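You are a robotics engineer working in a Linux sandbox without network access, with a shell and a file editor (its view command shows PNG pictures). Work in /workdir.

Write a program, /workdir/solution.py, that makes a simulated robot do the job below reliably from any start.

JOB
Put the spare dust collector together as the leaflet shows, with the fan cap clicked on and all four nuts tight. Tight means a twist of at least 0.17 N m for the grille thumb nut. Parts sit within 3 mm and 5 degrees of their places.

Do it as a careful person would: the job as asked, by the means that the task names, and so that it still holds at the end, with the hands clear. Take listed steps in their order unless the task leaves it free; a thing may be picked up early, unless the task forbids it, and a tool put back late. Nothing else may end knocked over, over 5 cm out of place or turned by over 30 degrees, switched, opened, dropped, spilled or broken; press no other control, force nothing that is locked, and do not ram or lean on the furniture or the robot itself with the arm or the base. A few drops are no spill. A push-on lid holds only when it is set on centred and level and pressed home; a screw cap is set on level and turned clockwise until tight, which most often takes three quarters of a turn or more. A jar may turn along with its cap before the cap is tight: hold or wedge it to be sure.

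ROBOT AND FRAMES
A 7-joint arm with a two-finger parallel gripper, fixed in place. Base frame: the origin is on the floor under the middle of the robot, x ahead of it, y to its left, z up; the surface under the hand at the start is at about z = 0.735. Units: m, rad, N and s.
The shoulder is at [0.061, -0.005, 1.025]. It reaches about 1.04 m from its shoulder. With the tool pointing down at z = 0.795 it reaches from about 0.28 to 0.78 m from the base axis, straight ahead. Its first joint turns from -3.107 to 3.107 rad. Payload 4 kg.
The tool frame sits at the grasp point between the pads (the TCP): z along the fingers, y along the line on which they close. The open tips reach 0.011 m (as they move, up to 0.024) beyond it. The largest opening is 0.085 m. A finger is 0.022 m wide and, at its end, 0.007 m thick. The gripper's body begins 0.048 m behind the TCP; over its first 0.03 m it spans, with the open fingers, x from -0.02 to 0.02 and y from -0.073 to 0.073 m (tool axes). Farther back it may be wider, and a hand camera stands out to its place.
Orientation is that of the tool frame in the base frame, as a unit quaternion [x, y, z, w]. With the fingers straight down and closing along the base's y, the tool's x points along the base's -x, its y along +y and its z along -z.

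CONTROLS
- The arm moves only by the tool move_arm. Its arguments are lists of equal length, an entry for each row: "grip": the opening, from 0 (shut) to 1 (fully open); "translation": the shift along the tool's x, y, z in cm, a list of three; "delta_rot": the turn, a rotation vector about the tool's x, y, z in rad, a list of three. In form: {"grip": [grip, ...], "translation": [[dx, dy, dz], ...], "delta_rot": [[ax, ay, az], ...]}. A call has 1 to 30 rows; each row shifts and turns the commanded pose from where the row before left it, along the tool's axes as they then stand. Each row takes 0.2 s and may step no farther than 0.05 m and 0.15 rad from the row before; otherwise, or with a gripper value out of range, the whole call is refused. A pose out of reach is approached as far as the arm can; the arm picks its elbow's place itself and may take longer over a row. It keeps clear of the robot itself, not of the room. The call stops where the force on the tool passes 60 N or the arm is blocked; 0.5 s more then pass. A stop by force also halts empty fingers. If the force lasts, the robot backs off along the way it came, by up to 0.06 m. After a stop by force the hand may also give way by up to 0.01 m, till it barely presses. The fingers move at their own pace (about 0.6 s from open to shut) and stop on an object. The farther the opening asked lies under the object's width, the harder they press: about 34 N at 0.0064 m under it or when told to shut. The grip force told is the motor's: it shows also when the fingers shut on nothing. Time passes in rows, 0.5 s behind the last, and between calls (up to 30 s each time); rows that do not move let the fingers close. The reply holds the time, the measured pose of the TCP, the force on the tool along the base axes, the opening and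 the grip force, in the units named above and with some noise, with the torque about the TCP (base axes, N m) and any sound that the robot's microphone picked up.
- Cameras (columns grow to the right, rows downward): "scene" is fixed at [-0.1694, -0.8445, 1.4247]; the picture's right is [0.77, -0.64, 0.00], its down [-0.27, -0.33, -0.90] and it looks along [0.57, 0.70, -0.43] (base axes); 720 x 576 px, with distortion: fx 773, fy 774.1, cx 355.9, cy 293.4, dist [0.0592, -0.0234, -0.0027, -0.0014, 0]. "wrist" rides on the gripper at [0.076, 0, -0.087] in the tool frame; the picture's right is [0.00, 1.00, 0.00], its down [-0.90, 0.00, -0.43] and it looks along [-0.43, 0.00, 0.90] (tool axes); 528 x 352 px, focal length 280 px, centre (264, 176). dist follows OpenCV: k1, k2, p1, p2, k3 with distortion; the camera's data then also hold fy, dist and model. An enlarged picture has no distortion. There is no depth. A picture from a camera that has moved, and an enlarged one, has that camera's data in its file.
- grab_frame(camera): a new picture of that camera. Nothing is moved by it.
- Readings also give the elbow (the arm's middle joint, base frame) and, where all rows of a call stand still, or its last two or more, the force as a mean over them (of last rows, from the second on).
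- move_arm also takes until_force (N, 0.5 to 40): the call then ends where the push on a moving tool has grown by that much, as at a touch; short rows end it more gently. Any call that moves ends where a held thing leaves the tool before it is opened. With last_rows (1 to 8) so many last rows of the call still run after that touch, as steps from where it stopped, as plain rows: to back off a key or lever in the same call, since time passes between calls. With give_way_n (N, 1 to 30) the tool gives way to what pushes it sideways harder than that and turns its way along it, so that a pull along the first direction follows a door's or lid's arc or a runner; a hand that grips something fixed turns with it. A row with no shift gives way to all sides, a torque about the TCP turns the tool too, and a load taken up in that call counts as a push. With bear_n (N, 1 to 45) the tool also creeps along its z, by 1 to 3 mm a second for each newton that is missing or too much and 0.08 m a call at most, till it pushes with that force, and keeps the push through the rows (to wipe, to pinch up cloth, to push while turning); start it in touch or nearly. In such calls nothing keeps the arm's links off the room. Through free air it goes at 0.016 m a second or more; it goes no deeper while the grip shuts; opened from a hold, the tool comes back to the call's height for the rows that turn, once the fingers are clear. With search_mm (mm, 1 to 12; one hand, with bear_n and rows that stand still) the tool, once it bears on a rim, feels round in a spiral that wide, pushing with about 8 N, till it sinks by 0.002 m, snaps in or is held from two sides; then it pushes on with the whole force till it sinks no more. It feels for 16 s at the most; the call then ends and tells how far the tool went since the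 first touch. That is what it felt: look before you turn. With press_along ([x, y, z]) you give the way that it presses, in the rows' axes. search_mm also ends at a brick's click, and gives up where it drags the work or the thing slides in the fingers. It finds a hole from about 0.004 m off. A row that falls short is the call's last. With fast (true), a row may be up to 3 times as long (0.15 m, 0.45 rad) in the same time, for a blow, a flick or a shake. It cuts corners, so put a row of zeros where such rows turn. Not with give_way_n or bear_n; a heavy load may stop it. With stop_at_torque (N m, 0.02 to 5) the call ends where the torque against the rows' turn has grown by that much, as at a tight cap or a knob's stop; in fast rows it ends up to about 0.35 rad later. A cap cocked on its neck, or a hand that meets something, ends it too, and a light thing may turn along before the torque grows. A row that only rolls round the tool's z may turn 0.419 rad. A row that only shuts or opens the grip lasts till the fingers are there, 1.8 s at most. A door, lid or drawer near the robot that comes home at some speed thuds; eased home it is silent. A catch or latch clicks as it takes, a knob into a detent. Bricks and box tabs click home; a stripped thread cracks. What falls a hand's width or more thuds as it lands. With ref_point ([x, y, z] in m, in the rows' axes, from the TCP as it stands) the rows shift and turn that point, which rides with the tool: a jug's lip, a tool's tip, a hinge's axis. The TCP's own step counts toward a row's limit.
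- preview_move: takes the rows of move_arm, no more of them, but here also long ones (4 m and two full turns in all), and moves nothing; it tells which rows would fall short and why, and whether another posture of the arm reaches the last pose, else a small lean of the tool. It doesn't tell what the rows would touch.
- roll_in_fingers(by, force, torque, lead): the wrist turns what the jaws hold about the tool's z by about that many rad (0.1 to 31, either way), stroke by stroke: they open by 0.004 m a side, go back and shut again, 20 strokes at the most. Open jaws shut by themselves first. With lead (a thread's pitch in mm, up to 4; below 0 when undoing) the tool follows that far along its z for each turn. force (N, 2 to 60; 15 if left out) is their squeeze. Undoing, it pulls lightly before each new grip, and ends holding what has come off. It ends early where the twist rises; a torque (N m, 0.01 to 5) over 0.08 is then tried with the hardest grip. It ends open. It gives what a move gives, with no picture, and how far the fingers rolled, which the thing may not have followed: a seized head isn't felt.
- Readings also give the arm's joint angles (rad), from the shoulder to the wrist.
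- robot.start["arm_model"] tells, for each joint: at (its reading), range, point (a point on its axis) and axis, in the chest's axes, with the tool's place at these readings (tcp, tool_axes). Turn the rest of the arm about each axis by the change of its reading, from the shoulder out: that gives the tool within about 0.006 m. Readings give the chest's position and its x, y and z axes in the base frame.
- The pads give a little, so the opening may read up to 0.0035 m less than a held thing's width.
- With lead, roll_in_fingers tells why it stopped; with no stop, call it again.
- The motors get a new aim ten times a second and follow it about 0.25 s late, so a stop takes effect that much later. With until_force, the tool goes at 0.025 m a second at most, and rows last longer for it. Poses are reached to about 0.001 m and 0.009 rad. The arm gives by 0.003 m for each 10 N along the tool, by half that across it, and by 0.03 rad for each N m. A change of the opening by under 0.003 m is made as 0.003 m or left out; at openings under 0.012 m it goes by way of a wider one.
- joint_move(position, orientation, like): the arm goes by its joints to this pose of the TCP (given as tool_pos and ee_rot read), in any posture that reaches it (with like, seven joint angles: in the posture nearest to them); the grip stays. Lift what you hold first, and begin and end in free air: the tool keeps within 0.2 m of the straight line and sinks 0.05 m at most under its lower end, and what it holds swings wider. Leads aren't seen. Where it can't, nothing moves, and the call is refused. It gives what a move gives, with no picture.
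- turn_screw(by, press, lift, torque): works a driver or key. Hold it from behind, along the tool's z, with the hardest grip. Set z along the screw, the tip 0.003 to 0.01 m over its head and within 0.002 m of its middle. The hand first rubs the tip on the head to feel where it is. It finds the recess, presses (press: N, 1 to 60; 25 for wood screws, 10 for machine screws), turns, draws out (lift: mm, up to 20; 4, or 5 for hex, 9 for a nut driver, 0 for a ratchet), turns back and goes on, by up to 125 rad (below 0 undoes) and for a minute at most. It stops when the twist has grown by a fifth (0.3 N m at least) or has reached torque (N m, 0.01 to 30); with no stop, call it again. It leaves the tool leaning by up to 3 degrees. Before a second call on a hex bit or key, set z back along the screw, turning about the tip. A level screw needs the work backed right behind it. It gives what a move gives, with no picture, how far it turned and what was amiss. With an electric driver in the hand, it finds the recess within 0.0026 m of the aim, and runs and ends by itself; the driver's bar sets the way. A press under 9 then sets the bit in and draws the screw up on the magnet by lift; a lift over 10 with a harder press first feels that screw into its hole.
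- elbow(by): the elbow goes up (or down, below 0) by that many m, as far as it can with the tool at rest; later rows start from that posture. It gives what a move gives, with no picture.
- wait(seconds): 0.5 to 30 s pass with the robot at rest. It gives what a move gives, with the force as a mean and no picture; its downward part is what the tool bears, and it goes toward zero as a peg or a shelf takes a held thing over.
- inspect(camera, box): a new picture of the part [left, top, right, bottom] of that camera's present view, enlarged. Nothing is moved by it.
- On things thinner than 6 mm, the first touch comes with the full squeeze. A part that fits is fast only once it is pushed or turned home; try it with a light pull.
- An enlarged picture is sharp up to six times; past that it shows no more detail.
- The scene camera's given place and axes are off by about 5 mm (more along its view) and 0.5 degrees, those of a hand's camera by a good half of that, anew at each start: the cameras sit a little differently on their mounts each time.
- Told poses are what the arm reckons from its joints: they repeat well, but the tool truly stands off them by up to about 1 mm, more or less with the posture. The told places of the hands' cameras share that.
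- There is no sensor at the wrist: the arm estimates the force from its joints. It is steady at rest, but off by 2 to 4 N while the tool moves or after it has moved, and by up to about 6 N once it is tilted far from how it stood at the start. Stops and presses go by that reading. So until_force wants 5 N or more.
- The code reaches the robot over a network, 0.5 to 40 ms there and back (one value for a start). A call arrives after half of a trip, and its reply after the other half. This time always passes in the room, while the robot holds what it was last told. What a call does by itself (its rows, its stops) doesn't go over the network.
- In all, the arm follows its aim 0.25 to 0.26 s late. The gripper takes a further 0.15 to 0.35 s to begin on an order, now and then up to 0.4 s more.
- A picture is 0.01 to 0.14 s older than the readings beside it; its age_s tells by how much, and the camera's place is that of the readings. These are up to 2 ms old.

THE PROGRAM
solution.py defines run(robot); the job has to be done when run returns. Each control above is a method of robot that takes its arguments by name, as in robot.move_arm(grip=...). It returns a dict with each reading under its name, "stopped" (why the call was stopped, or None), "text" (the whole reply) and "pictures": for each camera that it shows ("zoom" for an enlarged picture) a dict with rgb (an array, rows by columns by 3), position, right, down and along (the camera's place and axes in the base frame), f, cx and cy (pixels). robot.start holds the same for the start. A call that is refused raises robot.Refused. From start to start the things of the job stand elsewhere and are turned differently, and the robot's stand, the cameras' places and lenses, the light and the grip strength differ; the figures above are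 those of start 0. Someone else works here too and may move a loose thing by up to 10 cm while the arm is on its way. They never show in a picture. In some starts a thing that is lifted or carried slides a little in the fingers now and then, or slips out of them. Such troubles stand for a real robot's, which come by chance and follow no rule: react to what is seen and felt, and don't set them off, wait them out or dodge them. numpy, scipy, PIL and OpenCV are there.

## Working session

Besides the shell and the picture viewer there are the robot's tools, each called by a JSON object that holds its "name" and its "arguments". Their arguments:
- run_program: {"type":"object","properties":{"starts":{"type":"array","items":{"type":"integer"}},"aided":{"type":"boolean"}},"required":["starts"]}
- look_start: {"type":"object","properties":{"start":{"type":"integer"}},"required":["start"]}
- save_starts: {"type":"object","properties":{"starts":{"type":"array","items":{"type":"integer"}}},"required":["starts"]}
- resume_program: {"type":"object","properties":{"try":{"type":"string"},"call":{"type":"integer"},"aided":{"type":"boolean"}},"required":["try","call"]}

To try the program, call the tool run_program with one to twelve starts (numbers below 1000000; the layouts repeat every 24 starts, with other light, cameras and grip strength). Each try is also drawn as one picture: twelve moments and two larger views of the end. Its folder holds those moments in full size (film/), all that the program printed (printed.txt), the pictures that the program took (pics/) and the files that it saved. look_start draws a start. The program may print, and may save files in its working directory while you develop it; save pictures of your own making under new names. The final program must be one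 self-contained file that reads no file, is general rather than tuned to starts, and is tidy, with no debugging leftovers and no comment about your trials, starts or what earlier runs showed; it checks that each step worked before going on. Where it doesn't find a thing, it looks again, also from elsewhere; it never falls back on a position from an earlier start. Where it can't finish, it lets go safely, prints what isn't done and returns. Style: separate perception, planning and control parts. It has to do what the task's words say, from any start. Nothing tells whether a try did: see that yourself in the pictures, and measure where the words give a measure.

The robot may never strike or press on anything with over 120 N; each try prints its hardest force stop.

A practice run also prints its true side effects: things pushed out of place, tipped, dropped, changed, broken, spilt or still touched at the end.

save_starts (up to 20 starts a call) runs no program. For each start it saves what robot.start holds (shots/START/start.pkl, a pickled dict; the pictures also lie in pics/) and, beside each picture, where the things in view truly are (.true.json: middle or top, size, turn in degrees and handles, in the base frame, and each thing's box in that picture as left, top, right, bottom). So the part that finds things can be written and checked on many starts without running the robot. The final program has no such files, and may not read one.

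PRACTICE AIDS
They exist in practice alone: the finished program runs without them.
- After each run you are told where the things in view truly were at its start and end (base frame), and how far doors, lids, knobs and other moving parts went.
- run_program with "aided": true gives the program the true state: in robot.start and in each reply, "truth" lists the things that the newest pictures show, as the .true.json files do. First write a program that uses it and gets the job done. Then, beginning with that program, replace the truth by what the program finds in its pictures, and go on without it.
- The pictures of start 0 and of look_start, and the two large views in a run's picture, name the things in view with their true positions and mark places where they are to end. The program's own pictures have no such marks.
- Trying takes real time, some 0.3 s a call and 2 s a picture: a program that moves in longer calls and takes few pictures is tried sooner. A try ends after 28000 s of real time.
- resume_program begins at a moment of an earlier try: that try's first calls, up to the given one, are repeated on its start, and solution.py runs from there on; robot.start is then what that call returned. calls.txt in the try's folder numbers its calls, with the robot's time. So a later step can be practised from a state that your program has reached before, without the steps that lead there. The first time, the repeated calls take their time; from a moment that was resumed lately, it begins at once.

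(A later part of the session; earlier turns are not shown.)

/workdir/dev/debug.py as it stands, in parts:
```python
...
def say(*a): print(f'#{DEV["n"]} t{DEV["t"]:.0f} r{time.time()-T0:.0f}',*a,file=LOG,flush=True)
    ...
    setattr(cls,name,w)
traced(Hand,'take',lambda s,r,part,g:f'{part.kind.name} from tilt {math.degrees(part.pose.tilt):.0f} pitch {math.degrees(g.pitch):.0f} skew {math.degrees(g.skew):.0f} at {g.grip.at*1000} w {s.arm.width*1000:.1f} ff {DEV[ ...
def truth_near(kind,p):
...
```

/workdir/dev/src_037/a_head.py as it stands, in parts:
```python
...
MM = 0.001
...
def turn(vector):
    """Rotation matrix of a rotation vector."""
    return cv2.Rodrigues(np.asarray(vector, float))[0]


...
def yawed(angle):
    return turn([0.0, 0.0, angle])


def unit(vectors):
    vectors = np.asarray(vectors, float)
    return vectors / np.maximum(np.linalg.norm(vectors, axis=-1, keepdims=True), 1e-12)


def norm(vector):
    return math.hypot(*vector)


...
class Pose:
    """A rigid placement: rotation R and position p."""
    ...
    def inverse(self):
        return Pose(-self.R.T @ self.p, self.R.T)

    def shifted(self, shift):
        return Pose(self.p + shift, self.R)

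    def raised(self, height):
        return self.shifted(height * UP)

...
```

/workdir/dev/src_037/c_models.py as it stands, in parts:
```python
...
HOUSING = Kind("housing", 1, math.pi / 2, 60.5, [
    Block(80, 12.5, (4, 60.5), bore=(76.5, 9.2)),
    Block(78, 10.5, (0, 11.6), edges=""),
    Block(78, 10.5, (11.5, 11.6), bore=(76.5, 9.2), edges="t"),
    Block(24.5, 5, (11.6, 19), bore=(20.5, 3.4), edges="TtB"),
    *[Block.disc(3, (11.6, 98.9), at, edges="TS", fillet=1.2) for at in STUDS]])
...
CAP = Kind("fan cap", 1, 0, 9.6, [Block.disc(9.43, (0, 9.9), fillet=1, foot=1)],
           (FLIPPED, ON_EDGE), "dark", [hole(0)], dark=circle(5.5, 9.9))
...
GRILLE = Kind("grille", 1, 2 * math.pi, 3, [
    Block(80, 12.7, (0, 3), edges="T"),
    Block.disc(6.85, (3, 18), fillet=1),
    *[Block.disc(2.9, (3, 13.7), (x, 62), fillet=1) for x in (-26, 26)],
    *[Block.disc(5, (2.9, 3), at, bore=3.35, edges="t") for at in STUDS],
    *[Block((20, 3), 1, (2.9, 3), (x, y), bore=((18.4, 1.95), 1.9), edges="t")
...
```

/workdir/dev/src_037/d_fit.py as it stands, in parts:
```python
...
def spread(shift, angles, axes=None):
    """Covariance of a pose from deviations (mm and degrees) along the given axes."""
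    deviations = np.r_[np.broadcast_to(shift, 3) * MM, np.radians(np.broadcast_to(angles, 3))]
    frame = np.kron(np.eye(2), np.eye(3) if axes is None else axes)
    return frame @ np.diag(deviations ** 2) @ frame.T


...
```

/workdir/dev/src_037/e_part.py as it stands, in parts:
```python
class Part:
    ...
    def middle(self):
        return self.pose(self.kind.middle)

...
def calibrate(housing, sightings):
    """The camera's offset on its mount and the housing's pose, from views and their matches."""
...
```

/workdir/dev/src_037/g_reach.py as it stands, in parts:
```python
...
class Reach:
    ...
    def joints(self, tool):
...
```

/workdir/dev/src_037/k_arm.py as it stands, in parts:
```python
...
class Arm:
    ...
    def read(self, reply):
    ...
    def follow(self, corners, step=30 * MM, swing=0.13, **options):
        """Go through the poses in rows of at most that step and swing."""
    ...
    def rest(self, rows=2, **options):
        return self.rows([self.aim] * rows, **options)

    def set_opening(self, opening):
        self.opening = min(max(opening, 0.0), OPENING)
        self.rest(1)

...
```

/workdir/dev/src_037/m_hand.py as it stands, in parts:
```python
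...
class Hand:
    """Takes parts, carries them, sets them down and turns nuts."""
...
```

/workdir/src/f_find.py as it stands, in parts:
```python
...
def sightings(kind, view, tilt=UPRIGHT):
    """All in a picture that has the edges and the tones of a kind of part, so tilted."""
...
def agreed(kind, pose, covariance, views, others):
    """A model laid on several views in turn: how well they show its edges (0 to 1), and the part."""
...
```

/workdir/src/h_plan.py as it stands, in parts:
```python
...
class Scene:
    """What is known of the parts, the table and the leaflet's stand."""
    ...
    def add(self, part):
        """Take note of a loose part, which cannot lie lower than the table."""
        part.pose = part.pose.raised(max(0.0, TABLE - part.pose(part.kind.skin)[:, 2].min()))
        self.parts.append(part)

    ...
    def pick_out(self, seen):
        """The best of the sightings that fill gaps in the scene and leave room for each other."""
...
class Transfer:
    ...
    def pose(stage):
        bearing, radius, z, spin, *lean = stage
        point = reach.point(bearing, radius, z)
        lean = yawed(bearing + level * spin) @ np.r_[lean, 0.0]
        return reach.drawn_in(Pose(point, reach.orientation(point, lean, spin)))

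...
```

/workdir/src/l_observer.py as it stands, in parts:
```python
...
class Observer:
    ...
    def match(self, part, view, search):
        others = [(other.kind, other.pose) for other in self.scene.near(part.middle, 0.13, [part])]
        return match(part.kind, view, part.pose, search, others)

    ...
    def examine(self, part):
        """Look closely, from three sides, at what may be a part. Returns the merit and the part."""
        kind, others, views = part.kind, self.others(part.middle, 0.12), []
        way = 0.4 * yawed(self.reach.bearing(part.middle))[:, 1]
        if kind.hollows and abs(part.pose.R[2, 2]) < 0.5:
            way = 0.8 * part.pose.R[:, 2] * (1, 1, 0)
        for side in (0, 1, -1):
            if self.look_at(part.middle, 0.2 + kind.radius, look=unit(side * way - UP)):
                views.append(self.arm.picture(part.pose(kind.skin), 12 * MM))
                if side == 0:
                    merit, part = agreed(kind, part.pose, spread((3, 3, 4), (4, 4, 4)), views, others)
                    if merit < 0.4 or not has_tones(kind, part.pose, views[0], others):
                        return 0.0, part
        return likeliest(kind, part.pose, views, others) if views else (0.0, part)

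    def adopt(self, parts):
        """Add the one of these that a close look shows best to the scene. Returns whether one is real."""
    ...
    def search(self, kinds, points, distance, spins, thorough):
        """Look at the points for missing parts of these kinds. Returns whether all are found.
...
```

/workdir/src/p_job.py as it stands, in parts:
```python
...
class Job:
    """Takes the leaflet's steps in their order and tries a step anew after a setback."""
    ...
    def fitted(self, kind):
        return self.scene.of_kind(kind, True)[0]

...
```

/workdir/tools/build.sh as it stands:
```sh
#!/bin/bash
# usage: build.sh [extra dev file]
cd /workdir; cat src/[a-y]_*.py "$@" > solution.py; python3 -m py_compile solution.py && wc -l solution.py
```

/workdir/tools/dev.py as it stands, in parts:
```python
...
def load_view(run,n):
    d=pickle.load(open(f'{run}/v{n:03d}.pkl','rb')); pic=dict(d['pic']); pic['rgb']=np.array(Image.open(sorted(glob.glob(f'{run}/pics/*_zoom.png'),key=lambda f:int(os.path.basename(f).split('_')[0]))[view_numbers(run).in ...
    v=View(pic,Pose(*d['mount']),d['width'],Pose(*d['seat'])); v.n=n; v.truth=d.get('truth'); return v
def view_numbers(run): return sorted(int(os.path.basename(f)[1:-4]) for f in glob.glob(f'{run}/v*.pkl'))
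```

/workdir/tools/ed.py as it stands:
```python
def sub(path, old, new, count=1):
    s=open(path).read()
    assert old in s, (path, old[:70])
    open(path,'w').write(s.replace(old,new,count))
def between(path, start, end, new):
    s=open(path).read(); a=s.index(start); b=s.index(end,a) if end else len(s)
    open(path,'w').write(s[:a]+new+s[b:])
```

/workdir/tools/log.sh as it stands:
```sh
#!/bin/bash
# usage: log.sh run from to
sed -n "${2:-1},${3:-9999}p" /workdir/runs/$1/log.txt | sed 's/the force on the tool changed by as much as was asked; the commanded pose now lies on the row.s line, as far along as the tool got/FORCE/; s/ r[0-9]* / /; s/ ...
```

View /workdir/view/top.png

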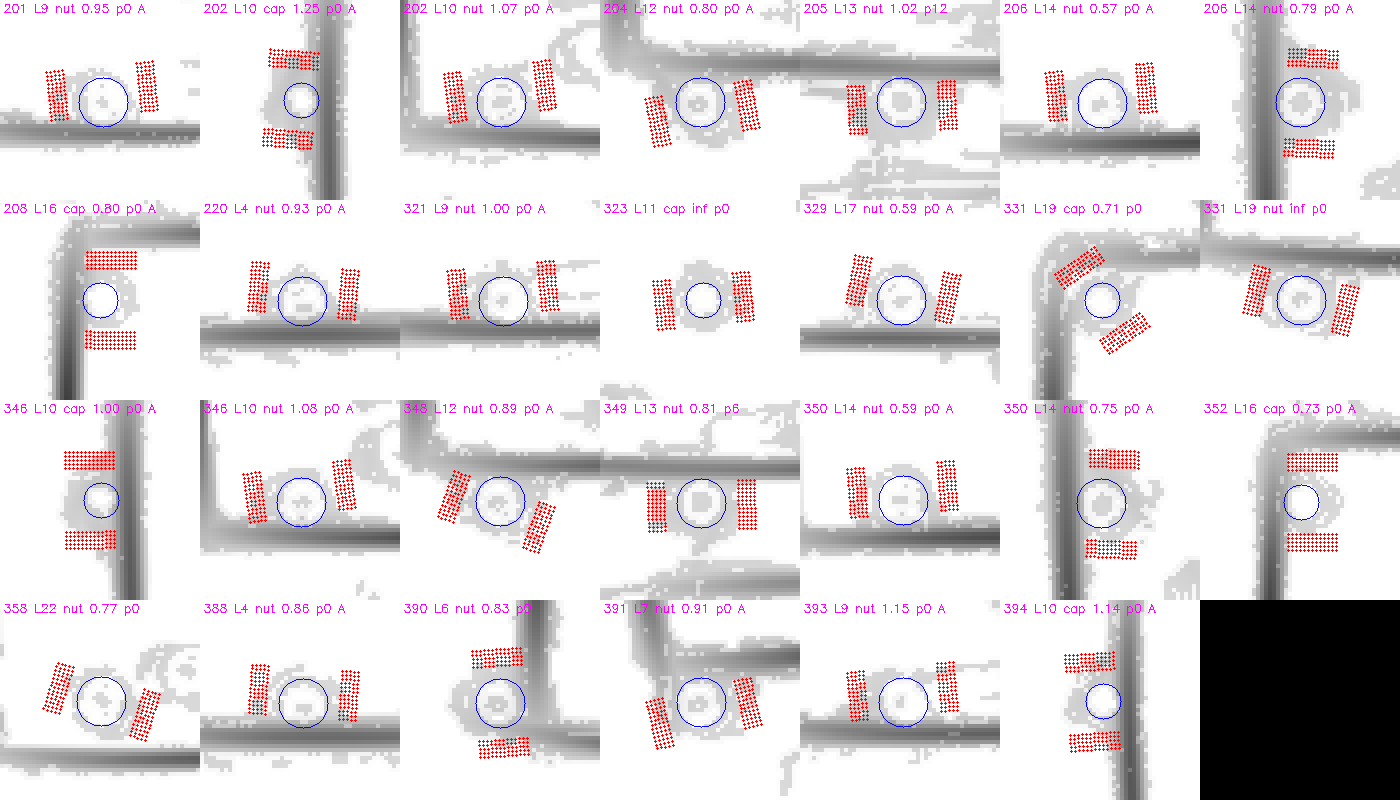

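```bash
cd /workdir; cat > dev/stale.py <<'E'
# ---- dev harness: wrong beliefs about a whole tray, wide parts dropped at the lift, no screwing ----
_install=Job.install; SEEN=set()
def install(self,seat):
    _install(self,seat)
    if seat.kind in (CAP,GRILLE) and seat.kind not in SEEN:
        SEEN.add(seat.kind); H=self.fitted(HOUSING).middle
        rng=np.random.default_rng(int(abs(self.arm.joints.sum())*1e6))
        side=rng.choice([-1,1]) if seat.kind is CAP else -1
        shift=rng.uniform(0.02,0.1)*yawed(rng.uniform(0,6.28))[:,0]
        for p in self.scene.parts:
            if not p.fitted and (p.middle[1]-H[1])*side>0.13 and p.middle[0]>0.5: p.pose=p.pose.shifted(shift)
        say('SHIFT',side,shift*1000)
Job.install=install
_lift=Hand.lift; DROPPED=set()
def lift(self):
    if self.held.kind is GRILLE and GRILLE not in DROPPED:
        DROPPED.add(GRILLE); self.arm.follow([self.arm.aim.raised(10*MM)],8*MM)
        say('DROP grille'); self.arm.set_opening(self.arm.width+12*MM); self.arm.rest(3)
    _lift(self)
Hand.lift=lift
Job.screw=lambda self,seat: None
E
sed -i 's/ at {g.grip.at\*1000} w / at {g.grip.at*1000} cost {g.cost:.2f} w /' dev/debug.py
tools/build.sh dev/debug.py dev/stale.py
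```

```text
2493 solution.py
```

{"name": "run_program", "arguments": {"starts": [390,391,394,202,106,393,348,350,388,352,331,349], "aided": true}}

```text
start 390: the program ran to its end; ended at 907 s after 554 calls; force stops 0; side effects: none; picture: runs/038_start390/film.png
truly, at the start (base frame, m): dust collector housing middle [0.643, 0.079, 0.784], turned 146.0 degrees; fan motor middle [0.41, 0.28, 0.757], turned -7.0 degrees; fan wheel middle [0.679, 0.329, 0.747], turned -90.0 degrees; spacer sleeve middle [0.776, -0.111, 0.764], turned -136.0 degrees; spacer sleeve middle [0.684, -0.159, 0.764], turned -169.0 degrees; spacer sleeve middle [0.65, -0.083, 0.764], turned 124.0 degrees; spacer sleeve middle [0.73, -0.147, 0.764], turned 84.0 degrees; filter frame middle [0.695, 0.498, 0.75], turned -90.0 degrees; pleated filter middle [0.57, 0.456, 0.747], turned -13.0 degrees; pleated filter middle [0.565, -0.337, 0.747], turned -158.0 degrees; slotted grille middle [0.728, -0.322, 0.756], turned -157.0 degrees; wrist rest middle [0.763, 0.332, 0.751], turned -90.0 degrees; fan cap middle [0.429, 0.469, 0.74], turned -141.0 degrees; grille thumb nut middle [0.593, -0.098, 0.746], turned -90.0 degrees; grille thumb nut middle [0.593, -0.156, 0.746], turned -90.0 degrees; grille thumb nut middle [0.546, -0.196, 0.746], turned 10.0 degrees
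truly, at the end (base frame, m): dust collector housing middle [0.643, 0.079, 0.784], turned 146.0 degrees; filter frame middle [0.643, 0.079, 0.807], turned -34.0 degrees; pleated filter middle [0.673, 0.058, 0.809], turned -34.0 degrees; pleated filter middle [0.614, 0.099, 0.809], turned -34.0 degrees; slotted grille middle [0.644, 0.079, 0.828], turned 146.0 degrees; wrist rest middle [0.608, 0.027, 0.834], turned 146.0 degrees; grille thumb nut middle [0.659, -0.006, 0.835], turned -96.0 degrees; grille thumb nut middle [0.558, 0.063, 0.835], turned -5.0 degrees; grille thumb nut middle [0.728, 0.095, 0.835], turned 26.0 degrees; grille thumb nut middle [0.627, 0.164, 0.835], turned 115.0 degrees; grille parts tray middle [0.645, -0.23, 0.741], turned -90.0 degrees; dust collector leaflet middle [0.916, 0.104, 0.868], turned -89.0 degrees
The dust collector is assembled.

start 391: the program ran to its end; ended at 955 s after 558 calls; force stops 0; side effects: none; picture: runs/038_start391/film.png
truly, at the start (base frame, m): dust collector housing middle [0.58, 0.161, 0.784], turned -89.0 degrees; fan motor middle [0.382, 0.378, 0.757], turned 1.0 degrees; fan wheel middle [0.679, 0.379, 0.747], turned -90.0 degrees; spacer sleeve middle [0.597, 0.032, 0.76], turned 43.0 degrees; spacer sleeve middle [0.592, -0.152, 0.764], turned -141.0 degrees; spacer sleeve middle [0.728, 0.184, 0.76], turned -47.0 degrees; spacer sleeve middle [0.691, -0.16, 0.764], turned 173.0 degrees; filter frame middle [0.695, 0.548, 0.75], turned -90.0 degrees; pleated filter middle [0.553, 0.55, 0.747], turned 0.0 degrees; pleated filter middle [0.522, -0.276, 0.747], turned -5.0 degrees; slotted grille middle [0.664, -0.271, 0.756], turned -95.0 degrees; wrist rest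 middle [0.763, 0.382, 0.751], turned -90.0 degrees; fan cap middle [0.452, 0.343, 0.74], turned 64.0 degrees; grille thumb nut middle [0.507, 0.004, 0.742], turned 32.0 degrees; grille thumb nut middle [0.697, -0.11, 0.746], turned -180.0 degrees; grille thumb nut middle [0.548, -0.183, 0.746], turned -5.0 degrees
truly, at the end (base frame, m): dust collector housing middle [0.579, 0.161, 0.784], turned -89.0 degrees; filter frame middle [0.579, 0.162, 0.807], turned -89.0 degrees; pleated filter middle [0.581, 0.126, 0.809], turned -89.0 degrees; pleated filter middle [0.579, 0.197, 0.809], turned 91.0 degrees; slotted grille middle [0.579, 0.161, 0.828], turned -89.0 degrees; wrist rest middle [0.642, 0.162, 0.834], turned -89.0 degrees; grille thumb nut middle [0.52, 0.099, 0.835], turned 151.0 degrees; grille thumb nut middle [0.642, 0.101, 0.835], turned -180.0 degrees; grille thumb nut middle [0.639, 0.223, 0.835], turned 32.0 degrees; grille thumb nut middle [0.517, 0.221, 0.835], turned -90.0 degrees; grille parts tray middle [0.62, -0.199, 0.741], turned -95.0 degrees; dust collector leaflet middle [0.91, 0.177, 0.868], turned -90.0 degrees
The dust collector is assembled.

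start 394: the program ran to its end; ended at 946 s after 595 calls; force stops 0; side effects: none; picture: runs/038_start394/film.png
truly, at the start (base frame, m): dust collector housing middle [0.588, 0.104, 0.784], turned -42.0 degrees; fan motor middle [0.583, 0.424, 0.76], turned -92.0 degrees; fan wheel middle [0.717, 0.332, 0.748], turned -92.0 degrees; spacer sleeve middle [0.766, 0.069, 0.76], turned 163.0 degrees; spacer sleeve middle [0.738, -0.133, 0.764], turned 63.0 degrees; spacer sleeve middle [0.738, -0.001, 0.76], turned -39.0 degrees; spacer sleeve middle [0.666, -0.134, 0.764], turned -80.0 degrees; filter frame middle [0.738, 0.5, 0.75], turned -92.0 degrees; pleated filter middle [0.586, 0.546, 0.747], turned 147.0 degrees; pleated filter middle [0.603, -0.315, 0.747], turned 0.0 degrees; slotted grille middle [0.752, -0.254, 0.756], turned -97.0 degrees; wrist rest middle [0.8, 0.332, 0.751], turned -92.0 degrees; fan cap middle [0.516, 0.331, 0.74], turned 161.0 degrees; grille thumb nut middle [0.643, -0.098, 0.746], turned -90.0 degrees; grille thumb nut middle [0.629, -0.195, 0.746], turned -19.0 degrees; grille thumb nut middle [0.594, -0.074, 0.746], turned -22.0 degrees
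truly, at the end (base frame, m): dust collector housing middle [0.588, 0.104, 0.784], turned -41.0 degrees; filter frame middle [0.587, 0.104, 0.807], turned -42.0 degrees; pleated filter middle [0.614, 0.08, 0.809], turned 138.0 degrees; pleated filter middle [0.561, 0.128, 0.809], turned 138.0 degrees; slotted grille middle [0.587, 0.104, 0.828], turned -42.0 degrees; wrist rest middle [0.629, 0.151, 0.834], turned 138.0 degrees; grille thumb nut middle [0.674, 0.109, 0.835], turned -102.0 degrees; grille thumb nut middle [0.582, 0.19, 0.835], turned -12.0 degrees; grille thumb nut middle [0.593, 0.018, 0.835], turned 79.0 degrees; grille thumb nut middle [0.502, 0.099, 0.835], turned 79.0 degrees; fan parts tray middle [0.686, 0.434, 0.739], turned -92.0 degrees
The dust collector is assembled.

start 202: the program ran to its end; ended at 818 s after 498 calls; force stops 0; side effects: none; picture: runs/038_start202/film.png
truly, at the start (base frame, m): dust collector housing middle [0.588, 0.104, 0.784], turned -42.0 degrees; fan motor middle [0.583, 0.424, 0.76], turned -92.0 degrees; fan wheel middle [0.717, 0.332, 0.748], turned -92.0 degrees; spacer sleeve middle [0.766, 0.069, 0.76], turned 163.0 degrees; spacer sleeve middle [0.738, -0.133, 0.764], turned 63.0 degrees; spacer sleeve middle [0.738, -0.001, 0.76], turned -39.0 degrees; spacer sleeve middle [0.666, -0.134, 0.764], turned -80.0 degrees; filter frame middle [0.738, 0.5, 0.75], turned -92.0 degrees; pleated filter middle [0.586, 0.546, 0.747], turned 147.0 degrees; pleated filter middle [0.603, -0.315, 0.747], turned 0.0 degrees; slotted grille middle [0.752, -0.254, 0.756], turned -97.0 degrees; wrist rest middle [0.8, 0.332, 0.751], turned -92.0 degrees; fan cap middle [0.516, 0.331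, 0.74], turned 161.0 degrees; grille thumb nut middle [0.643, -0.098, 0.746], turned -90.0 degrees; grille thumb nut middle [0.629, -0.195, 0.746], turned -19.0 degrees; grille thumb nut middle [0.594, -0.074, 0.746], turned -22.0 degrees
truly, at the end (base frame, m): dust collector housing middle [0.589, 0.105, 0.784], turned -42.0 degrees; filter frame middle [0.588, 0.104, 0.807], turned -42.0 degrees; pleated filter middle [0.616, 0.08, 0.809], turned 138.0 degrees; pleated filter middle [0.562, 0.128, 0.809], turned 138.0 degrees; slotted grille middle [0.589, 0.105, 0.828], turned -42.0 degrees; wrist rest middle [0.63, 0.151, 0.834], turned 139.0 degrees; grille thumb nut middle [0.675, 0.11, 0.835], turned -102.0 degrees; grille thumb nut middle [0.584, 0.191, 0.835], turned 18.0 degrees; grille thumb nut middle [0.594, 0.018, 0.835], turned 78.0 degrees; grille thumb nut middle [0.503, 0.099, 0.835], turned 78.0 degrees; fan parts tray middle [0.686, 0.434, 0.739], turned -92.0 degrees
The dust collector is assembled.

start 106: the program ran to its end; ended at 898 s after 564 calls; force stops 0; side effects: none; picture: runs/038_start106/film.png
truly, at the start (base frame, m): dust collector housing middle [0.588, 0.104, 0.784], turned -42.0 degrees; fan motor middle [0.583, 0.424, 0.76], turned -92.0 degrees; fan wheel middle [0.717, 0.332, 0.748], turned -92.0 degrees; spacer sleeve middle [0.766, 0.069, 0.76], turned 163.0 degrees; spacer sleeve middle [0.738, -0.133, 0.764], turned 63.0 degrees; spacer sleeve middle [0.738, -0.001, 0.76], turned -39.0 degrees; spacer sleeve middle [0.666, -0.134, 0.764], turned -80.0 degrees; filter frame middle [0.738, 0.5, 0.75], turned -92.0 degrees; pleated filter middle [0.586, 0.546, 0.747], turned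 147.0 degrees; pleated filter middle [0.603, -0.315, 0.747], turned 0.0 degrees; slotted grille middle [0.752, -0.254, 0.756], turned -97.0 degrees; wrist rest middle [0.8, 0.332, 0.751], turned -92.0 degrees; fan cap middle [0.516, 0.331, 0.74], turned 161.0 degrees; grille thumb nut middle [0.643, -0.098, 0.746], turned -90.0 degrees; grille thumb nut middle [0.629, -0.195, 0.746], turned -19.0 degrees; grille thumb nut middle [0.594, -0.074, 0.746], turned -22.0 degrees
truly, at the end (base frame, m): dust collector housing middle [0.588, 0.105, 0.784], turned -41.0 degrees; filter frame middle [0.588, 0.105, 0.807], turned -41.0 degrees; pleated filter middle [0.615, 0.082, 0.809], turned 139.0 degrees; pleated filter middle [0.561, 0.13, 0.809], turned 139.0 degrees; slotted grille middle [0.588, 0.106, 0.828], turned -41.0 degrees; wrist rest middle [0.628, 0.152, 0.834], turned 138.0 degrees; grille thumb nut middle [0.674, 0.111, 0.835], turned -102.0 degrees; grille thumb nut middle [0.583, 0.191, 0.835], turned 16.0 degrees; grille thumb nut middle [0.594, 0.019, 0.835], turned 79.0 degrees; grille thumb nut middle [0.502, 0.1, 0.835], turned 79.0 degrees; fan parts tray middle [0.686, 0.434, 0.739], turned -92.0 degrees
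The dust collector is assembled.

start 393: the program ran to its end; ended at 1047 s after 619 calls; force stops 0; side effects: none; picture: runs/038_start393/film.png
truly, at the start (base frame, m): dust collector housing middle [0.711, 0.005, 0.784], turned 139.0 degrees; fan motor middle [0.6, 0.208, 0.76], turned -90.0 degrees; fan wheel middle [0.729, 0.229, 0.747], turned -90.0 degrees; spacer sleeve middle [0.681, -0.185, 0.764], turned -142.0 degrees; spacer sleeve middle [0.733, -0.277, 0.764], turned 173.0 degrees; spacer sleeve middle [0.81, -0.177, 0.764], turned 176.0 degrees; spacer sleeve middle [0.651, -0.25, 0.764], turned -115.0 degrees; filter frame middle [0.726, 0.393, 0.75], turned 72.0 degrees; pleated filter middle [0.448, 0.228, 0.743], turned -172.0 degrees; pleated filter middle [0.603, -0.415, 0.747], turned 0.0 degrees; slotted grille middle [0.791, -0.435, 0.756], turned -47.0 degrees; wrist rest middle [0.813, 0.232, 0.751], turned -90.0 degrees; fan cap middle [0.577, 0.398, 0.744], turned -97.0 degrees; grille thumb nut middle [0.642, -0.31, 0.746], turned -144.0 degrees; grille thumb nut middle [0.689, -0.28, 0.746], turned 161.0 degrees; grille thumb nut middle [0.617, -0.172, 0.746], turned -110.0 degrees
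truly, at the end (base frame, m): dust collector housing middle [0.667, -0.006, 0.784], turned 138.0 degrees; filter frame middle [0.667, -0.007, 0.807], turned 138.0 degrees; pleated filter middle [0.64, 0.017, 0.809], turned 138.0 degrees; pleated filter middle [0.694, -0.031, 0.809], turned 138.0 degrees; slotted grille middle [0.667, -0.007, 0.828], turned 138.0 degrees; wrist rest middle [0.626, -0.054, 0.834], turned 138.0 degrees; grille thumb nut middle [0.581, -0.011, 0.835], turned -162.0 degrees; grille thumb nut middle [0.753, -0.002, 0.835], turned 167.0 degrees; grille thumb nut middle [0.662, 0.08, 0.835], turned -12.0 degrees; grille thumb nut middle [0.672, -0.093, 0.835], turned 107.0 degrees; grille parts tray middle [0.695, -0.33, 0.741], turned -90.0 degrees
The dust collector is assembled.

start 348: the program ran to its end; ended at 857 s after 525 calls; force stops 0; side effects: none; picture: runs/038_start348/film.png
truly, at the start (base frame, m): dust collector housing middle [0.62, 0.219, 0.784], turned 20.0 degrees; fan motor middle [0.382, 0.565, 0.757], turned 15.0 degrees; fan wheel middle [0.634, 0.426, 0.747], turned 83.0 degrees; spacer sleeve middle [0.778, 0.065, 0.76], turned 123.0 degrees; spacer sleeve middle [0.586, 0.012, 0.764], turned -60.0 degrees; spacer sleeve middle [0.756, 0.141, 0.76], turned 33.0 degrees; spacer sleeve middle [0.757, -0.059, 0.764], turned -139.0 degrees; filter frame middle [0.695, 0.598, 0.75], turned -90.0 degrees; pleated filter middle [0.567, 0.644, 0.747], turned 9.0 degrees; pleated filter middle [0.551, -0.25, 0.747], turned -11.0 degrees; slotted grille middle [0.781, -0.228, 0.754], turned 67.0 degrees; wrist rest middle [0.763, 0.432, 0.751], turned -90.0 degrees; fan cap middle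 [0.362, 0.366, 0.74], turned -163.0 degrees; grille thumb nut middle [0.534, 0.062, 0.742], turned 94.0 degrees; grille thumb nut middle [0.578, -0.037, 0.746], turned -155.0 degrees; grille thumb nut middle [0.416, -0.201, 0.742], turned 123.0 degrees
truly, at the end (base frame, m): dust collector housing middle [0.619, 0.219, 0.784], turned 20.0 degrees; filter frame middle [0.619, 0.219, 0.807], turned 20.0 degrees; pleated filter middle [0.653, 0.231, 0.809], turned 20.0 degrees; pleated filter middle [0.585, 0.206, 0.809], turned -160.0 degrees; slotted grille middle [0.619, 0.219, 0.828], turned 20.0 degrees; wrist rest middle [0.598, 0.278, 0.834], turned -161.0 degrees; grille thumb nut middle [0.697, 0.182, 0.835], turned -160.0 degrees; grille thumb nut middle [0.542, 0.256, 0.835], turned -130.0 degrees; grille thumb nut middle [0.582, 0.141, 0.835], turned 140.0 degrees; grille thumb nut middle [0.656, 0.297, 0.835], turned -160.0 degrees; fan parts tray middle [0.645, 0.53, 0.739], turned -90.0 degrees
The dust collector is assembled.

start 350: the program ran to its end; ended at 844 s after 499 calls; force stops 0; side effects: none; picture: runs/038_start350/film.png
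truly, at the start (base frame, m): dust collector housing middle [0.596, 0.111, 0.784], turned -174.0 degrees; fan motor middle [0.556, 0.378, 0.76], turned 156.0 degrees; fan wheel middle [0.679, 0.329, 0.747], turned -90.0 degrees; spacer sleeve middle [0.73, 0.111, 0.76], turned 142.0 degrees; spacer sleeve middle [0.768, -0.151, 0.764], turned -176.0 degrees; spacer sleeve middle [0.757, -0.012, 0.76], turned -162.0 degrees; spacer sleeve middle [0.662, -0.189, 0.764], turned -118.0 degrees; filter frame middle [0.695, 0.498, 0.75], turned -90.0 degrees; pleated filter middle [0.553, 0.5, 0.747], turned 0.0 degrees; pleated filter middle [0.56, -0.239, 0.747], turned 8.0 degrees; slotted grille middle [0.725, -0.316, 0.756], turned -8.0 degrees; wrist rest middle [0.763, 0.332, 0.751], turned -90.0 degrees; fan cap middle [0.398, 0.381, 0.74], turned 131.0 degrees; grille thumb nut middle [0.626, -0.159, 0.746], turned -95.0 degrees; grille thumb nut middle [0.705, -0.132, 0.746], turned -105.0 degrees; grille thumb nut middle [0.498, -0.323, 0.746], turned -133.0 degrees
truly, at the end (base frame, m): dust collector housing middle [0.594, 0.111, 0.784], turned -175.0 degrees; filter frame middle [0.594, 0.112, 0.807], turned 5.0 degrees; pleated filter middle [0.63, 0.115, 0.809], turned 5.0 degrees; pleated filter middle [0.559, 0.108, 0.809], turned -175.0 degrees; slotted grille middle [0.595, 0.112, 0.828], turned -175.0 degrees; wrist rest middle [0.6, 0.051, 0.834], turned -175.0 degrees; grille thumb nut middle [0.66, 0.056, 0.835], turned -115.0 degrees; grille thumb nut middle [0.538, 0.045, 0.835], turned -145.0 degrees; grille thumb nut middle [0.528, 0.167, 0.835], turned -115.0 degrees; grille thumb nut middle [0.649, 0.178, 0.835], turned 128.0 degrees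; grille parts tray middle [0.635, -0.229, 0.741], turned -91.0 degrees; dust collector leaflet middle [0.909, 0.107, 0.868], turned -88.0 degrees
The dust collector is assembled.

start 388: the program ran to its end; ended at 901 s after 545 calls; force stops 0; side effects: none; picture: runs/038_start388/film.png
truly, at the start (base frame, m): dust collector housing middle [0.645, 0.245, 0.784], turned -16.0 degrees; fan motor middle [0.57, 0.499, 0.76], turned -43.0 degrees; fan wheel middle [0.679, 0.479, 0.748], turned -90.0 degrees; spacer sleeve middle [0.678, 0.077, 0.764], turned -42.0 degrees; spacer sleeve middle [0.59, -0.065, 0.764], turned -171.0 degrees; spacer sleeve middle [0.777, 0.141, 0.76], turned 46.0 degrees; spacer sleeve middle [0.584, -0.121, 0.764], turned 3.0 degrees; filter frame middle [0.58, 0.628, 0.75], turned -178.0 degrees; pleated filter middle [0.414, 0.58, 0.743], turned 162.0 degrees; pleated filter middle [0.564, -0.198, 0.747], turned 113.0 degrees; slotted grille middle [0.782, -0.172, 0.754], turned -120.0 degrees; wrist rest middle [0.763, 0.482, 0.751], turned -90.0 degrees; fan cap middle [0.4, 0.429, 0.74], turned -90.0 degrees; grille thumb nut middle [0.577, 0.078, 0.746], turned 171.0 degrees; grille thumb nut middle [0.667, -0.01, 0.746], turned 120.0 degrees; grille thumb nut middle [0.405, -0.139, 0.742], turned -92.0 degrees
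truly, at the end (base frame, m): dust collector housing middle [0.625, 0.225, 0.784], turned -16.0 degrees; filter frame middle [0.624, 0.225, 0.807], turned 164.0 degrees; pleated filter middle [0.659, 0.216, 0.809], turned 165.0 degrees; pleated filter middle [0.59, 0.235, 0.809], turned 164.0 degrees; slotted grille middle [0.624, 0.226, 0.828], turned -16.0 degrees; wrist rest middle [0.641, 0.286, 0.834], turned 164.0 degrees; grille thumb nut middle [0.667, 0.15, 0.835], turned -105.0 degrees; grille thumb nut middle [0.7, 0.268, 0.835], turned 134.0 degrees; grille thumb nut middle [0.55, 0.183, 0.835], turned -46.0 degrees; grille thumb nut middle [0.583, 0.301, 0.835], turned -166.0 degrees; grille parts tray middle [0.645, -0.08, 0.741], turned -90.0 degrees
The dust collector is assembled.

start 352: the program ran to its end; ended at 1040 s after 604 calls; force stops 0; side effects: none; picture: runs/038_start352/film.png
truly, at the start (base frame, m): dust collector housing middle [0.551, 0.261, 0.784], turned -38.0 degrees; fan motor middle [0.361, 0.442, 0.757], turned 112.0 degrees; fan wheel middle [0.679, 0.479, 0.747], turned -90.0 degrees; spacer sleeve middle [0.749, 0.219, 0.76], turned 6.0 degrees; spacer sleeve middle [0.586, 0.055, 0.764], turned -13.0 degrees; spacer sleeve middle [0.663, 0.036, 0.764], turned 39.0 degrees; spacer sleeve middle [0.691, -0.024, 0.764], turned -12.0 degrees; filter frame middle [0.626, 0.636, 0.75], turned 0.0 degrees; pleated filter middle [0.354, 0.604, 0.743], turned -155.0 degrees; pleated filter middle [0.542, -0.103, 0.747], turned 1.0 degrees; slotted grille middle [0.695, -0.148, 0.756], turned -90.0 degrees; wrist rest middle [0.763, 0.482, 0.751], turned -90.0 degrees; fan cap middle [0.509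, 0.438, 0.744], turned 100.0 degrees; grille thumb nut middle [0.764, 0.008, 0.746], turned 20.0 degrees; grille thumb nut middle [0.587, 0.01, 0.746], turned 61.0 degrees; grille thumb nut middle [0.46, 0.073, 0.742], turned -24.0 degrees
truly, at the end (base frame, m): dust collector housing middle [0.545, 0.265, 0.784], turned -37.0 degrees; filter frame middle [0.545, 0.265, 0.807], turned -37.0 degrees; pleated filter middle [0.574, 0.244, 0.809], turned 143.0 degrees; pleated filter middle [0.516, 0.286, 0.809], turned 144.0 degrees; slotted grille middle [0.544, 0.265, 0.828], turned -37.0 degrees; wrist rest middle [0.581, 0.314, 0.834], turned 143.0 degrees; grille thumb nut middle [0.631, 0.277, 0.835], turned 83.0 degrees; grille thumb nut middle [0.46, 0.252, 0.835], turned 113.0 degrees; grille thumb nut middle [0.558, 0.179, 0.835], turned -37.0 degrees; grille thumb nut middle [0.533, 0.35, 0.835], turned 113.0 degrees; grille parts tray middle [0.645, -0.08, 0.741], turned -90.0 degrees
The dust collector is assembled.

start 331: the program ran to its end; ended at 251 s after 132 calls; force stops 0; side effects: none; picture: runs/038_start331/film.png
truly, at the start (base frame, m): dust collector housing middle [0.623, 0.065, 0.784], turned 2.0 degrees; fan motor middle [0.383, 0.267, 0.757], turned -81.0 degrees; fan wheel middle [0.639, 0.284, 0.747], turned -56.0 degrees; spacer sleeve middle [0.709, -0.134, 0.764], turned 167.0 degrees; spacer sleeve middle [0.769, -0.237, 0.764], turned 39.0 degrees; spacer sleeve middle [0.735, -0.052, 0.76], turned -99.0 degrees; spacer sleeve middle [0.636, -0.223, 0.764], turned 59.0 degrees; filter frame middle [0.695, 0.448, 0.75], turned -90.0 degrees; pleated filter middle [0.419, 0.374, 0.743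], turned 4.0 degrees; pleated filter middle [0.553, -0.365, 0.747], turned 0.0 degrees; slotted grille middle [0.695, -0.348, 0.756], turned -90.0 degrees; wrist rest middle [0.763, 0.282, 0.751], turned -90.0 degrees; fan cap middle [0.517, 0.23, 0.744], turned -50.0 degrees; grille thumb nut middle [0.576, -0.203, 0.746], turned -89.0 degrees; grille thumb nut middle [0.546, -0.086, 0.742], turned 57.0 degrees; grille thumb nut middle [0.44, -0.339, 0.742], turned -147.0 degrees
truly, at the end (base frame, m): dust collector housing middle [0.623, 0.065, 0.784], turned 2.0 degrees; fan motor middle [0.383, 0.267, 0.757], turned -81.0 degrees; fan wheel middle [0.639, 0.284, 0.747], turned -56.0 degrees; spacer sleeve middle [0.709, -0.134, 0.764], turned 167.0 degrees; spacer sleeve middle [0.769, -0.237, 0.764], turned 39.0 degrees; spacer sleeve middle [0.735, -0.052, 0.76], turned -99.0 degrees; spacer sleeve middle [0.636, -0.223, 0.764], turned 59.0 degrees; filter frame middle [0.695, 0.448, 0.75], turned -90.0 degrees; pleated filter middle [0.419, 0.374, 0.743], turned 4.0 degrees; pleated filter middle [0.553, -0.365, 0.747], turned 0.0 degrees; slotted grille middle [0.695, -0.348, 0.756], turned -90.0 degrees; wrist rest middle [0.763, 0.282, 0.751], turned -90.0 degrees; fan cap middle [0.517, 0.23, 0.744], turned -50.0 degrees; grille thumb nut middle [0.576, -0.203, 0.746], turned -89.0 degrees; grille thumb nut middle [0.546, -0.086, 0.742], turned 57.0 degrees; grille thumb nut middle [0.44, -0.339, 0.742], turned -147.0 degrees
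Stopped: the housing was not found.
Not done: motor, fan wheel, fan cap, spacer sleeve, spacer sleeve, spacer sleeve, spacer sleeve, filter frame, filter, filter, grille, thumb nut, thumb nut, thumb nut, thumb nut, wrist rest.

start 349: the program ran to its end; ended at 1346 s after 807 calls; force stops 0; side effects: none; picture: runs/038_start349/film.png
truly, at the start (base frame, m): dust collector housing middle [0.647, 0.129, 0.784], turned -1.0 degrees; fan motor middle [0.55, 0.358, 0.76], turned -90.0 degrees; fan wheel middle [0.679, 0.379, 0.747], turned -90.0 degrees; spacer sleeve middle [0.638, -0.028, 0.764], turned 68.0 degrees; spacer sleeve middle [0.633, -0.09, 0.764], turned -180.0 degrees; spacer sleeve middle [0.705, 0.251, 0.76], turned -25.0 degrees; spacer sleeve middle [0.628, -0.128, 0.764], turned -68.0 degrees; filter frame middle [0.695, 0.548, 0.75], turned -90.0 degrees; pleated filter middle [0.553, 0.55, 0.747], turned 0.0 degrees; pleated filter middle [0.567, -0.232, 0.747], turned -17.0 degrees; slotted grille middle [0.695, -0.248, 0.756], turned -90.0 degrees; wrist rest middle [0.763, 0.382, 0.751], turned -90.0 degrees; fan cap middle [0.445, 0.521, 0.74], turned -169.0 degrees; grille thumb nut middle [0.589, 0.011, 0.742], turned 12.0 degrees; grille thumb nut middle [0.676, -0.138, 0.746], turned -38.0 degrees; grille thumb nut middle [0.426, -0.025, 0.742], turned -128.0 degrees
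truly, at the end (base frame, m): dust collector housing middle [0.646, 0.128, 0.784], turned -1.0 degrees; filter frame middle [0.646, 0.128, 0.807], turned -1.0 degrees; pleated filter middle [0.682, 0.128, 0.809], turned -1.0 degrees; pleated filter middle [0.61, 0.129, 0.809], turned 179.0 degrees; slotted grille middle [0.646, 0.128, 0.828], turned -1.0 degrees; wrist rest middle [0.647, 0.19, 0.834], turned 179.0 degrees; grille thumb nut middle [0.707, 0.067, 0.835], turned -61.0 degrees; grille thumb nut middle [0.708, 0.189, 0.835], turned -30.0 degrees; grille thumb nut middle [0.585, 0.068, 0.835], turned -91.0 degrees; grille thumb nut middle [0.586, 0.19, 0.835], turned -1.0 degrees; grille parts tray middle [0.645, -0.18, 0.741], turned -90.0 degrees; dust collector leaflet middle [0.909, 0.123, 0.868], turned -88.0 degrees
The dust collector is assembled.
```

```bash
cd /workdir; tools/log.sh 038_start331 1 40; head -3 runs/031_start331/log.txt; ls runs/038_start331/lik*; grep -h SETBACK runs/038_*/log.txt | grep "install" | sed 's/^#[0-9]* t[0-9]* r[0-9]* //' | sort | uniq -c | sort -rn; grep -h "examine.*housing" runs/03[3-8]_*/log.txt | awk '{print $5}' | sort | uniq -c | tr '\n' ';'; cat tools/show.py
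```

```text
#1 t3 unwind [0.61 0.46 0. 1.23 -0. 1.45 1.5]
#9 t12 examine 0.42 housing mid [625.33 65.27 40.61] y2 t0 TRUE [623. 65. 49.] foot 0 yaw 2.0 tilt 0
#17 t22 examine 0.42 housing mid [625.46 65.31 40.6] y2 t0 TRUE [623. 65. 49.] foot 0 yaw 2.0 tilt 0
#48 t84 elbow {'by': 0.03415309097567067} swivel 0.63 -> 0.23 [0.75 0.83 0.87] [0.54 0.74 0.37] moved 0.2 dt 1.8
#55 t91 examine 0.54 housing mid [620.83 63.38 41.72] y2 t0 TRUE [623. 65. 49.] foot 0 yaw 2.0 tilt 0
#63 t100 examine 0.53 housing mid [620.88 63.19 41.79] y2 t0 TRUE [623. 65. 49.] foot 0 yaw 2.0 tilt 0
#130 t244 FAILURE the housing was not found
#130 t244 put_back 
#1 t3 r2 unwind [ 0.62  0.46  0.01  1.23 -0.01  1.45  1.51]
#9 t11 r9 examine 0.00 housing mid [625.33  64.62  41.41] y2 t0 
#17 t18 r16 examine 0.00 housing mid [625.39  64.47  41.51] y2 t0 
runs/038_start331/lik005.pkl
runs/038_start331/lik013.pkl
runs/038_start331/lik051.pkl
runs/038_start331/lik059.pkl
     11 install SETBACK the thumb nut is not where it was
     11 install SETBACK the grille has left the fingers
      6 install SETBACK the spacer sleeve is not where it was
      5 install SETBACK the filter frame is not where it was
      3 install SETBACK the arm was stopped on its way
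      2 install SETBACK the filter frame is not between the fingers
      2 install SETBACK the filter frame has left the fingers
      1 install SETBACK the wrist rest has left the fingers
      1 install SETBACK the thumb nut is not between the fingers
      1 install SETBACK the spacer sleeve has left the fingers
      1 install SETBACK the motor is not where it was
      1 install SETBACK the grille does not lie in its seat
      1 install SETBACK the fingers met something beside the filter frame
      1 install SETBACK the fan wheel has left the fingers
      2 0.42;      1 0.53;      1 0.54;      1 0.75;      1 0.76;      2 0.81;      1 0.82;      2 0.83;      2 0.84;      1 0.86;      2 0.87;      2 0.88;      1 0.89;      3 0.90;      6 0.91;     10 0.92;     13 0.93;      6 0.94;      1 0.95;      1 0.96;# usage: show.py out cols scale run:n run:n ...
exec(open('/workdir/tools/dev.py').read())
ims=[]
for a in sys.argv[4:]:
    r,n=a.split(':'); v=load_view('/workdir/runs/'+r,int(n)); im=np.ascontiguousarray(v.image[...,::-1].astype(np.uint8))
    cv2.putText(im,a,(4,14),0,0.5,(255,0,255),1,cv2.LINE_AA); ims.append(im)
cv2.imwrite(sys.argv[1],montage(ims,int(sys.argv[2]),float(sys.argv[3])))
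```

```bash
cd /workdir; python3 - <<'E'
import glob,re,numpy as np
M={}
for f in sorted(glob.glob('runs/0[23]*/log.txt')):
    m=re.search(r'find_housing .* mount \[([^\]]*)\]',open(f).read())
    if m: M[int(f.split('start')[1].split('/')[0])]=np.array(m.group(1).split(),float)
A=np.array(list(M.values())); print(len(A),A.mean(0),A.std(0),abs(A).max(0))
for k,v in sorted(M.items(),key=lambda kv:-np.linalg.norm(kv[1]))[:8]: print(k,v)
E
for r in $(grep -l "arm was stopped" runs/038_*/log.txt); do echo == $r; grep -B5 -A3 "install SETBACK the arm was stopped" $r | cut -c1-330; done
```

```text
74 [-0.44351351  0.58216216 -1.08608108] [1.56648551 1.48045032 3.08692658] [3.9  4.32 8.85]
331 [-1.87  0.4  -8.85]
318 [-3.56  3.1  -6.61]
103 [-2.98 -0.05 -7.54]
216 [-1.95 -0.34 -7.26]
359 [-1.27  2.82 -6.76]
350 [-0.22  1.86 -6.97]
223 [ 0.22 -1.78 -6.98]
99 [-2.33 -0.24  6.27]
== runs/038_start349/log.txt
#505 t846 r1480   match v505 wrist rest: sup 0.88 share 1.00 d [-0.08  0.73 -0.26] [ 4.74 -0.71  0.3 ] surprise 2.4 [351.6 408.4 1.8 y0.2 t4.8]
#508 t850 r1483   match v508 wrist rest: sup 0.95 share 1.00 d [ 0.4  -0.47 -0.86] [-4.21  0.71 -0.02] surprise 7.8 [351.9 407.0 0.9 y0.2 t0.3]
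#510 t852 r1485 take wrist rest from tilt 4 pitch 0 skew 0 at [0. 0.] cost 0.00 w 30.7 ff 17.5 in-hand offset [-0.44  0.    0.11] [ 0.    0.31 -0.  ] q [ 0.8   0.79 -0.2   1.73  0.19  0.57 -1.09]
#512 t854 r1487   match v512 wrist rest: sup 0.97 share 0.79 d [ 0.37 -0.09 -0.07] [-3.6   0.49  0.01] surprise 5.6 [351.3 407.5 20.9 y-0.0 t0.8]
#513 t857 r1490    TEXT stopped in row 13: the held thing left the tool; the commanded pose is now the measured one F [-1.9  1.5  0.4] w 27.2
#513 t857 r1490 install SETBACK the arm was stopped on its way
#513 t857 r1490 put_back 
#528 t889 r1530 elbow {'by': 0.0658474740118938} swivel 0.70 -> 0.22 [-0.56  0.92 -0.9 ] [-0.21  0.72 -0.31] moved 0.9 dt 2.4
#529 t889 r1532 examine 0.91 wrist rest mid [525.87 319.91  23.2 ] y13 t83 TRUE [526. 320.  23.] foot 3 yaw -162.0 tilt 83
== runs/038_start390/log.txt
#234 t398 r748   match v234 filter frame: sup 0.93 share 0.67 d [-0.25  0.32 -0.63] [-0.08  0.06 -0.01] surprise 0.3 [694.4 497.3 3.5 y-90.0 t0.2]
#237 t402 r753   match v237 filter frame: sup 0.85 share 0.58 d [0.6  0.45 0.68] [0.09 0.01 0.02] surprise 3.6 [695.0 497.8 4.2 y-90.0 t0.1]
#239 t405 r755 take filter frame from tilt 0 pitch 25 skew 0 at [0. 0.] cost 0.65 w 4.1 ff 27.9 in-hand offset [-0.   -0.39 -0.19] [-0.11  0.    0.  ] q [ 0.83  1.28  0.21  0.57  0.14  0.99 -0.86]
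#241 t406 r757   match v241 filter frame: sup 0.87 share 0.59 d [0.35 0.16 0.19] [0.09 0.03 0.07] surprise 1.2 [694.1 498.3 23.6 y-89.9 t0.3]
#242 t408 r759    TEXT stopped in row 6: the held thing left the tool; the commanded pose is now the measured one F [-1.1 -0.8 -0.3] w 0.0
#242 t408 r759 install SETBACK the arm was stopped on its way
#242 t408 r759 put_back 
#257 t445 r840 examine 0.97 filter frame mid [693.88 490.84  15.49] y92 t0 TRUE [694. 491.  15.] foot 4 yaw -88.0 tilt 0
#257 t445 r840 trace True 0 filter frame near [704.18 435.13 839.44] 
== runs/038_start393/log.txt
#87 t156 r332   match v87 motor: sup 0.93 share 1.00 d [-0.43 -0.36 -1.26] [-0.23  0.07  0.17] surprise 0.6 [599.8 207.6 4.4 y-0.1 t0.3]
#90 t160 r335   match v90 motor: sup 0.96 share 1.00 d [-0.33  0.19  0.04] [-0.05  0.21 -0.08] surprise 1.5 [599.4 207.8 4.5 y-0.2 t0.3]
#91 t162 r338 take motor from tilt 0 pitch 0 skew 0 at [0. 0.] cost 0.00 w 40.0 ff 17.6 in-hand offset [-0.72 -0.    0.29] [0.   0.41 0.  ] q [ 0.51  0.93  0.27  1.35 -0.28  0.9  -0.17]
#93 t164 r340   match v93 motor: sup 0.92 share 0.83 d [-0.25 -0.28  0.09] [-0.11  0.17 -0.11] surprise 1.1 [599.6 206.8 25.1 y-0.4 t0.3]
#94 t165 r341    TEXT stopped in row 4: the held thing left the tool; the commanded pose is now the measured one F [-0.9  1.4 -1.2] w 36.8
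#94 t165 r341 install SETBACK the arm was stopped on its way
#94 t165 r341 put_back 
#109 t210 r458 examine 0.98 motor mid [600.64 209.66  25.63] y87 t0 TRUE [601. 210.  25.] foot 4 yaw -93.0 tilt 0
#109 t210 r458 trace True 0 motor near [604.36 198.51 834.7 ] 
```

```bash
cd /workdir; export OMP_NUM_THREADS=1 OPENBLAS_NUM_THREADS=1; python3 - <<'E'
exec(open('tools/ed.py').read())
sub('src/l_observer.py','''                        return 0.0, part
''','''                        return 0.0, part
                    if kind is HOUSING:  # further views would not agree before the camera is calibrated
                        return merit, part
''')
E
cat > tools/t_mount.py <<'E'
exec(open('/workdir/tools/dev.py').read())
import re
rng=np.random.default_rng(int(sys.argv[1]))
for run in sorted(glob.glob('runs/038_*'))[int(sys.argv[1])%2::2]:
    log=open(run+'/log.txt').read(); head=log.split('find_housing')[0]
    ns=[int(n) for n in re.findall(r'match v(\d+) housing',head)]
    if not ns: continue
    allv=view_numbers(run); true=Pose(*pickle.load(open(f'{run}/v{allv[-1]:03d}.pkl','rb'))['mount'])
    views={n:load_view(run,n) for n in allv[:2]+ns}; told={n:v.told for n,v in views.items()}
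    out=[]
    for dz in (-14,-11,11,14):
        err=Pose(np.r_[4.5*yawed(rng.uniform(0,7))[:2,0],dz]*MM,turn(unit(rng.normal(size=3))*0.012))
        for n,v in views.items(): v.told=v.camera=told[n]@true@err.inverse()
        seen=Scene().pick_out(sightings(HOUSING,views[allv[0]]))
        if not seen: out.append(f'{dz}: NO SIGHTING'); continue
        merit,part=agreed(HOUSING,seen[0].pose,spread((3,3,4),(4,4,4)),[views[allv[1]]],[])
        Scene().add(part); S=[]
        for n in ns:
            f=match(HOUSING,views[n],part.pose,spread(float(sys.argv[2]),1.5)); f=match(HOUSING,views[n],f.pose,spread(2,1)); S.append((views[n],f))
        good=[s for s in S if s[1].support>0.6]
        e=norm(calibrate(part.pose,good)[0].p-err.p)*1000 if len(good)>2 else 99
        out.append(f'{dz}: {seen[0].merit:.2f} {merit:.2f} n{len(good)} e{e:.1f}')
    print(run[-3:],' | '.join(out),flush=True)
E
(python3 tools/t_mount.py 0 5 > /tmp/a.txt & python3 tools/t_mount.py 1 5 > /tmp/b.txt; wait); cat /tmp/a.txt /tmp/b.txt
```

```text
106 -14: 1.23 0.92 n4 e0.8 | -11: 0.88 0.92 n4 e0.5 | 11: 1.24 0.92 n4 e0.7 | 14: NO SIGHTING
349 -14: 0.87 0.89 n4 e0.2 | -11: 0.87 0.89 n4 e0.3 | 11: NO SIGHTING | 14: NO SIGHTING
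352 -14: NO SIGHTING | -11: NO SIGHTING | 11: NO SIGHTING | 14: NO SIGHTING
390 -14: NO SIGHTING | -11: 1.23 0.89 n4 e1.4 | 11: 1.23 0.89 n4 e0.1 | 14: 0.88 0.90 n4 e1.5
393 -14: NO SIGHTING | -11: NO SIGHTING | 11: 1.14 0.93 n8 e0.7 | 14: 1.14 0.93 n8 e0.4
202 -14: 0.88 0.93 n4 e1.5 | -11: 1.23 0.93 n4 e1.5 | 11: 1.22 0.93 n4 e0.9 | 14: 1.22 0.93 n4 e1.6
348 -14: NO SIGHTING | -11: 0.82 0.92 n4 e0.1 | 11: 1.01 0.92 n4 e0.2 | 14: 1.01 0.92 n4 e0.9
350 -14: NO SIGHTING | -11: NO SIGHTING | 11: 1.22 0.91 n4 e0.4 | 14: 1.22 0.91 n4 e1.0
388 -14: NO SIGHTING | -11: NO SIGHTING | 11: NO SIGHTING | 14: NO SIGHTING
391 -14: 0.88 0.91 n4 e0.5 | -11: 1.13 0.91 n4 e0.8 | 11: 1.13 0.91 n4 e0.3 | 14: 1.00 0.91 n3 e0.2
394 -14: NO SIGHTING | -11: 1.20 0.93 n4 e1.0 | 11: 1.20 0.93 n4 e1.0 | 14: 0.90 0.93 n4 e1.5
```

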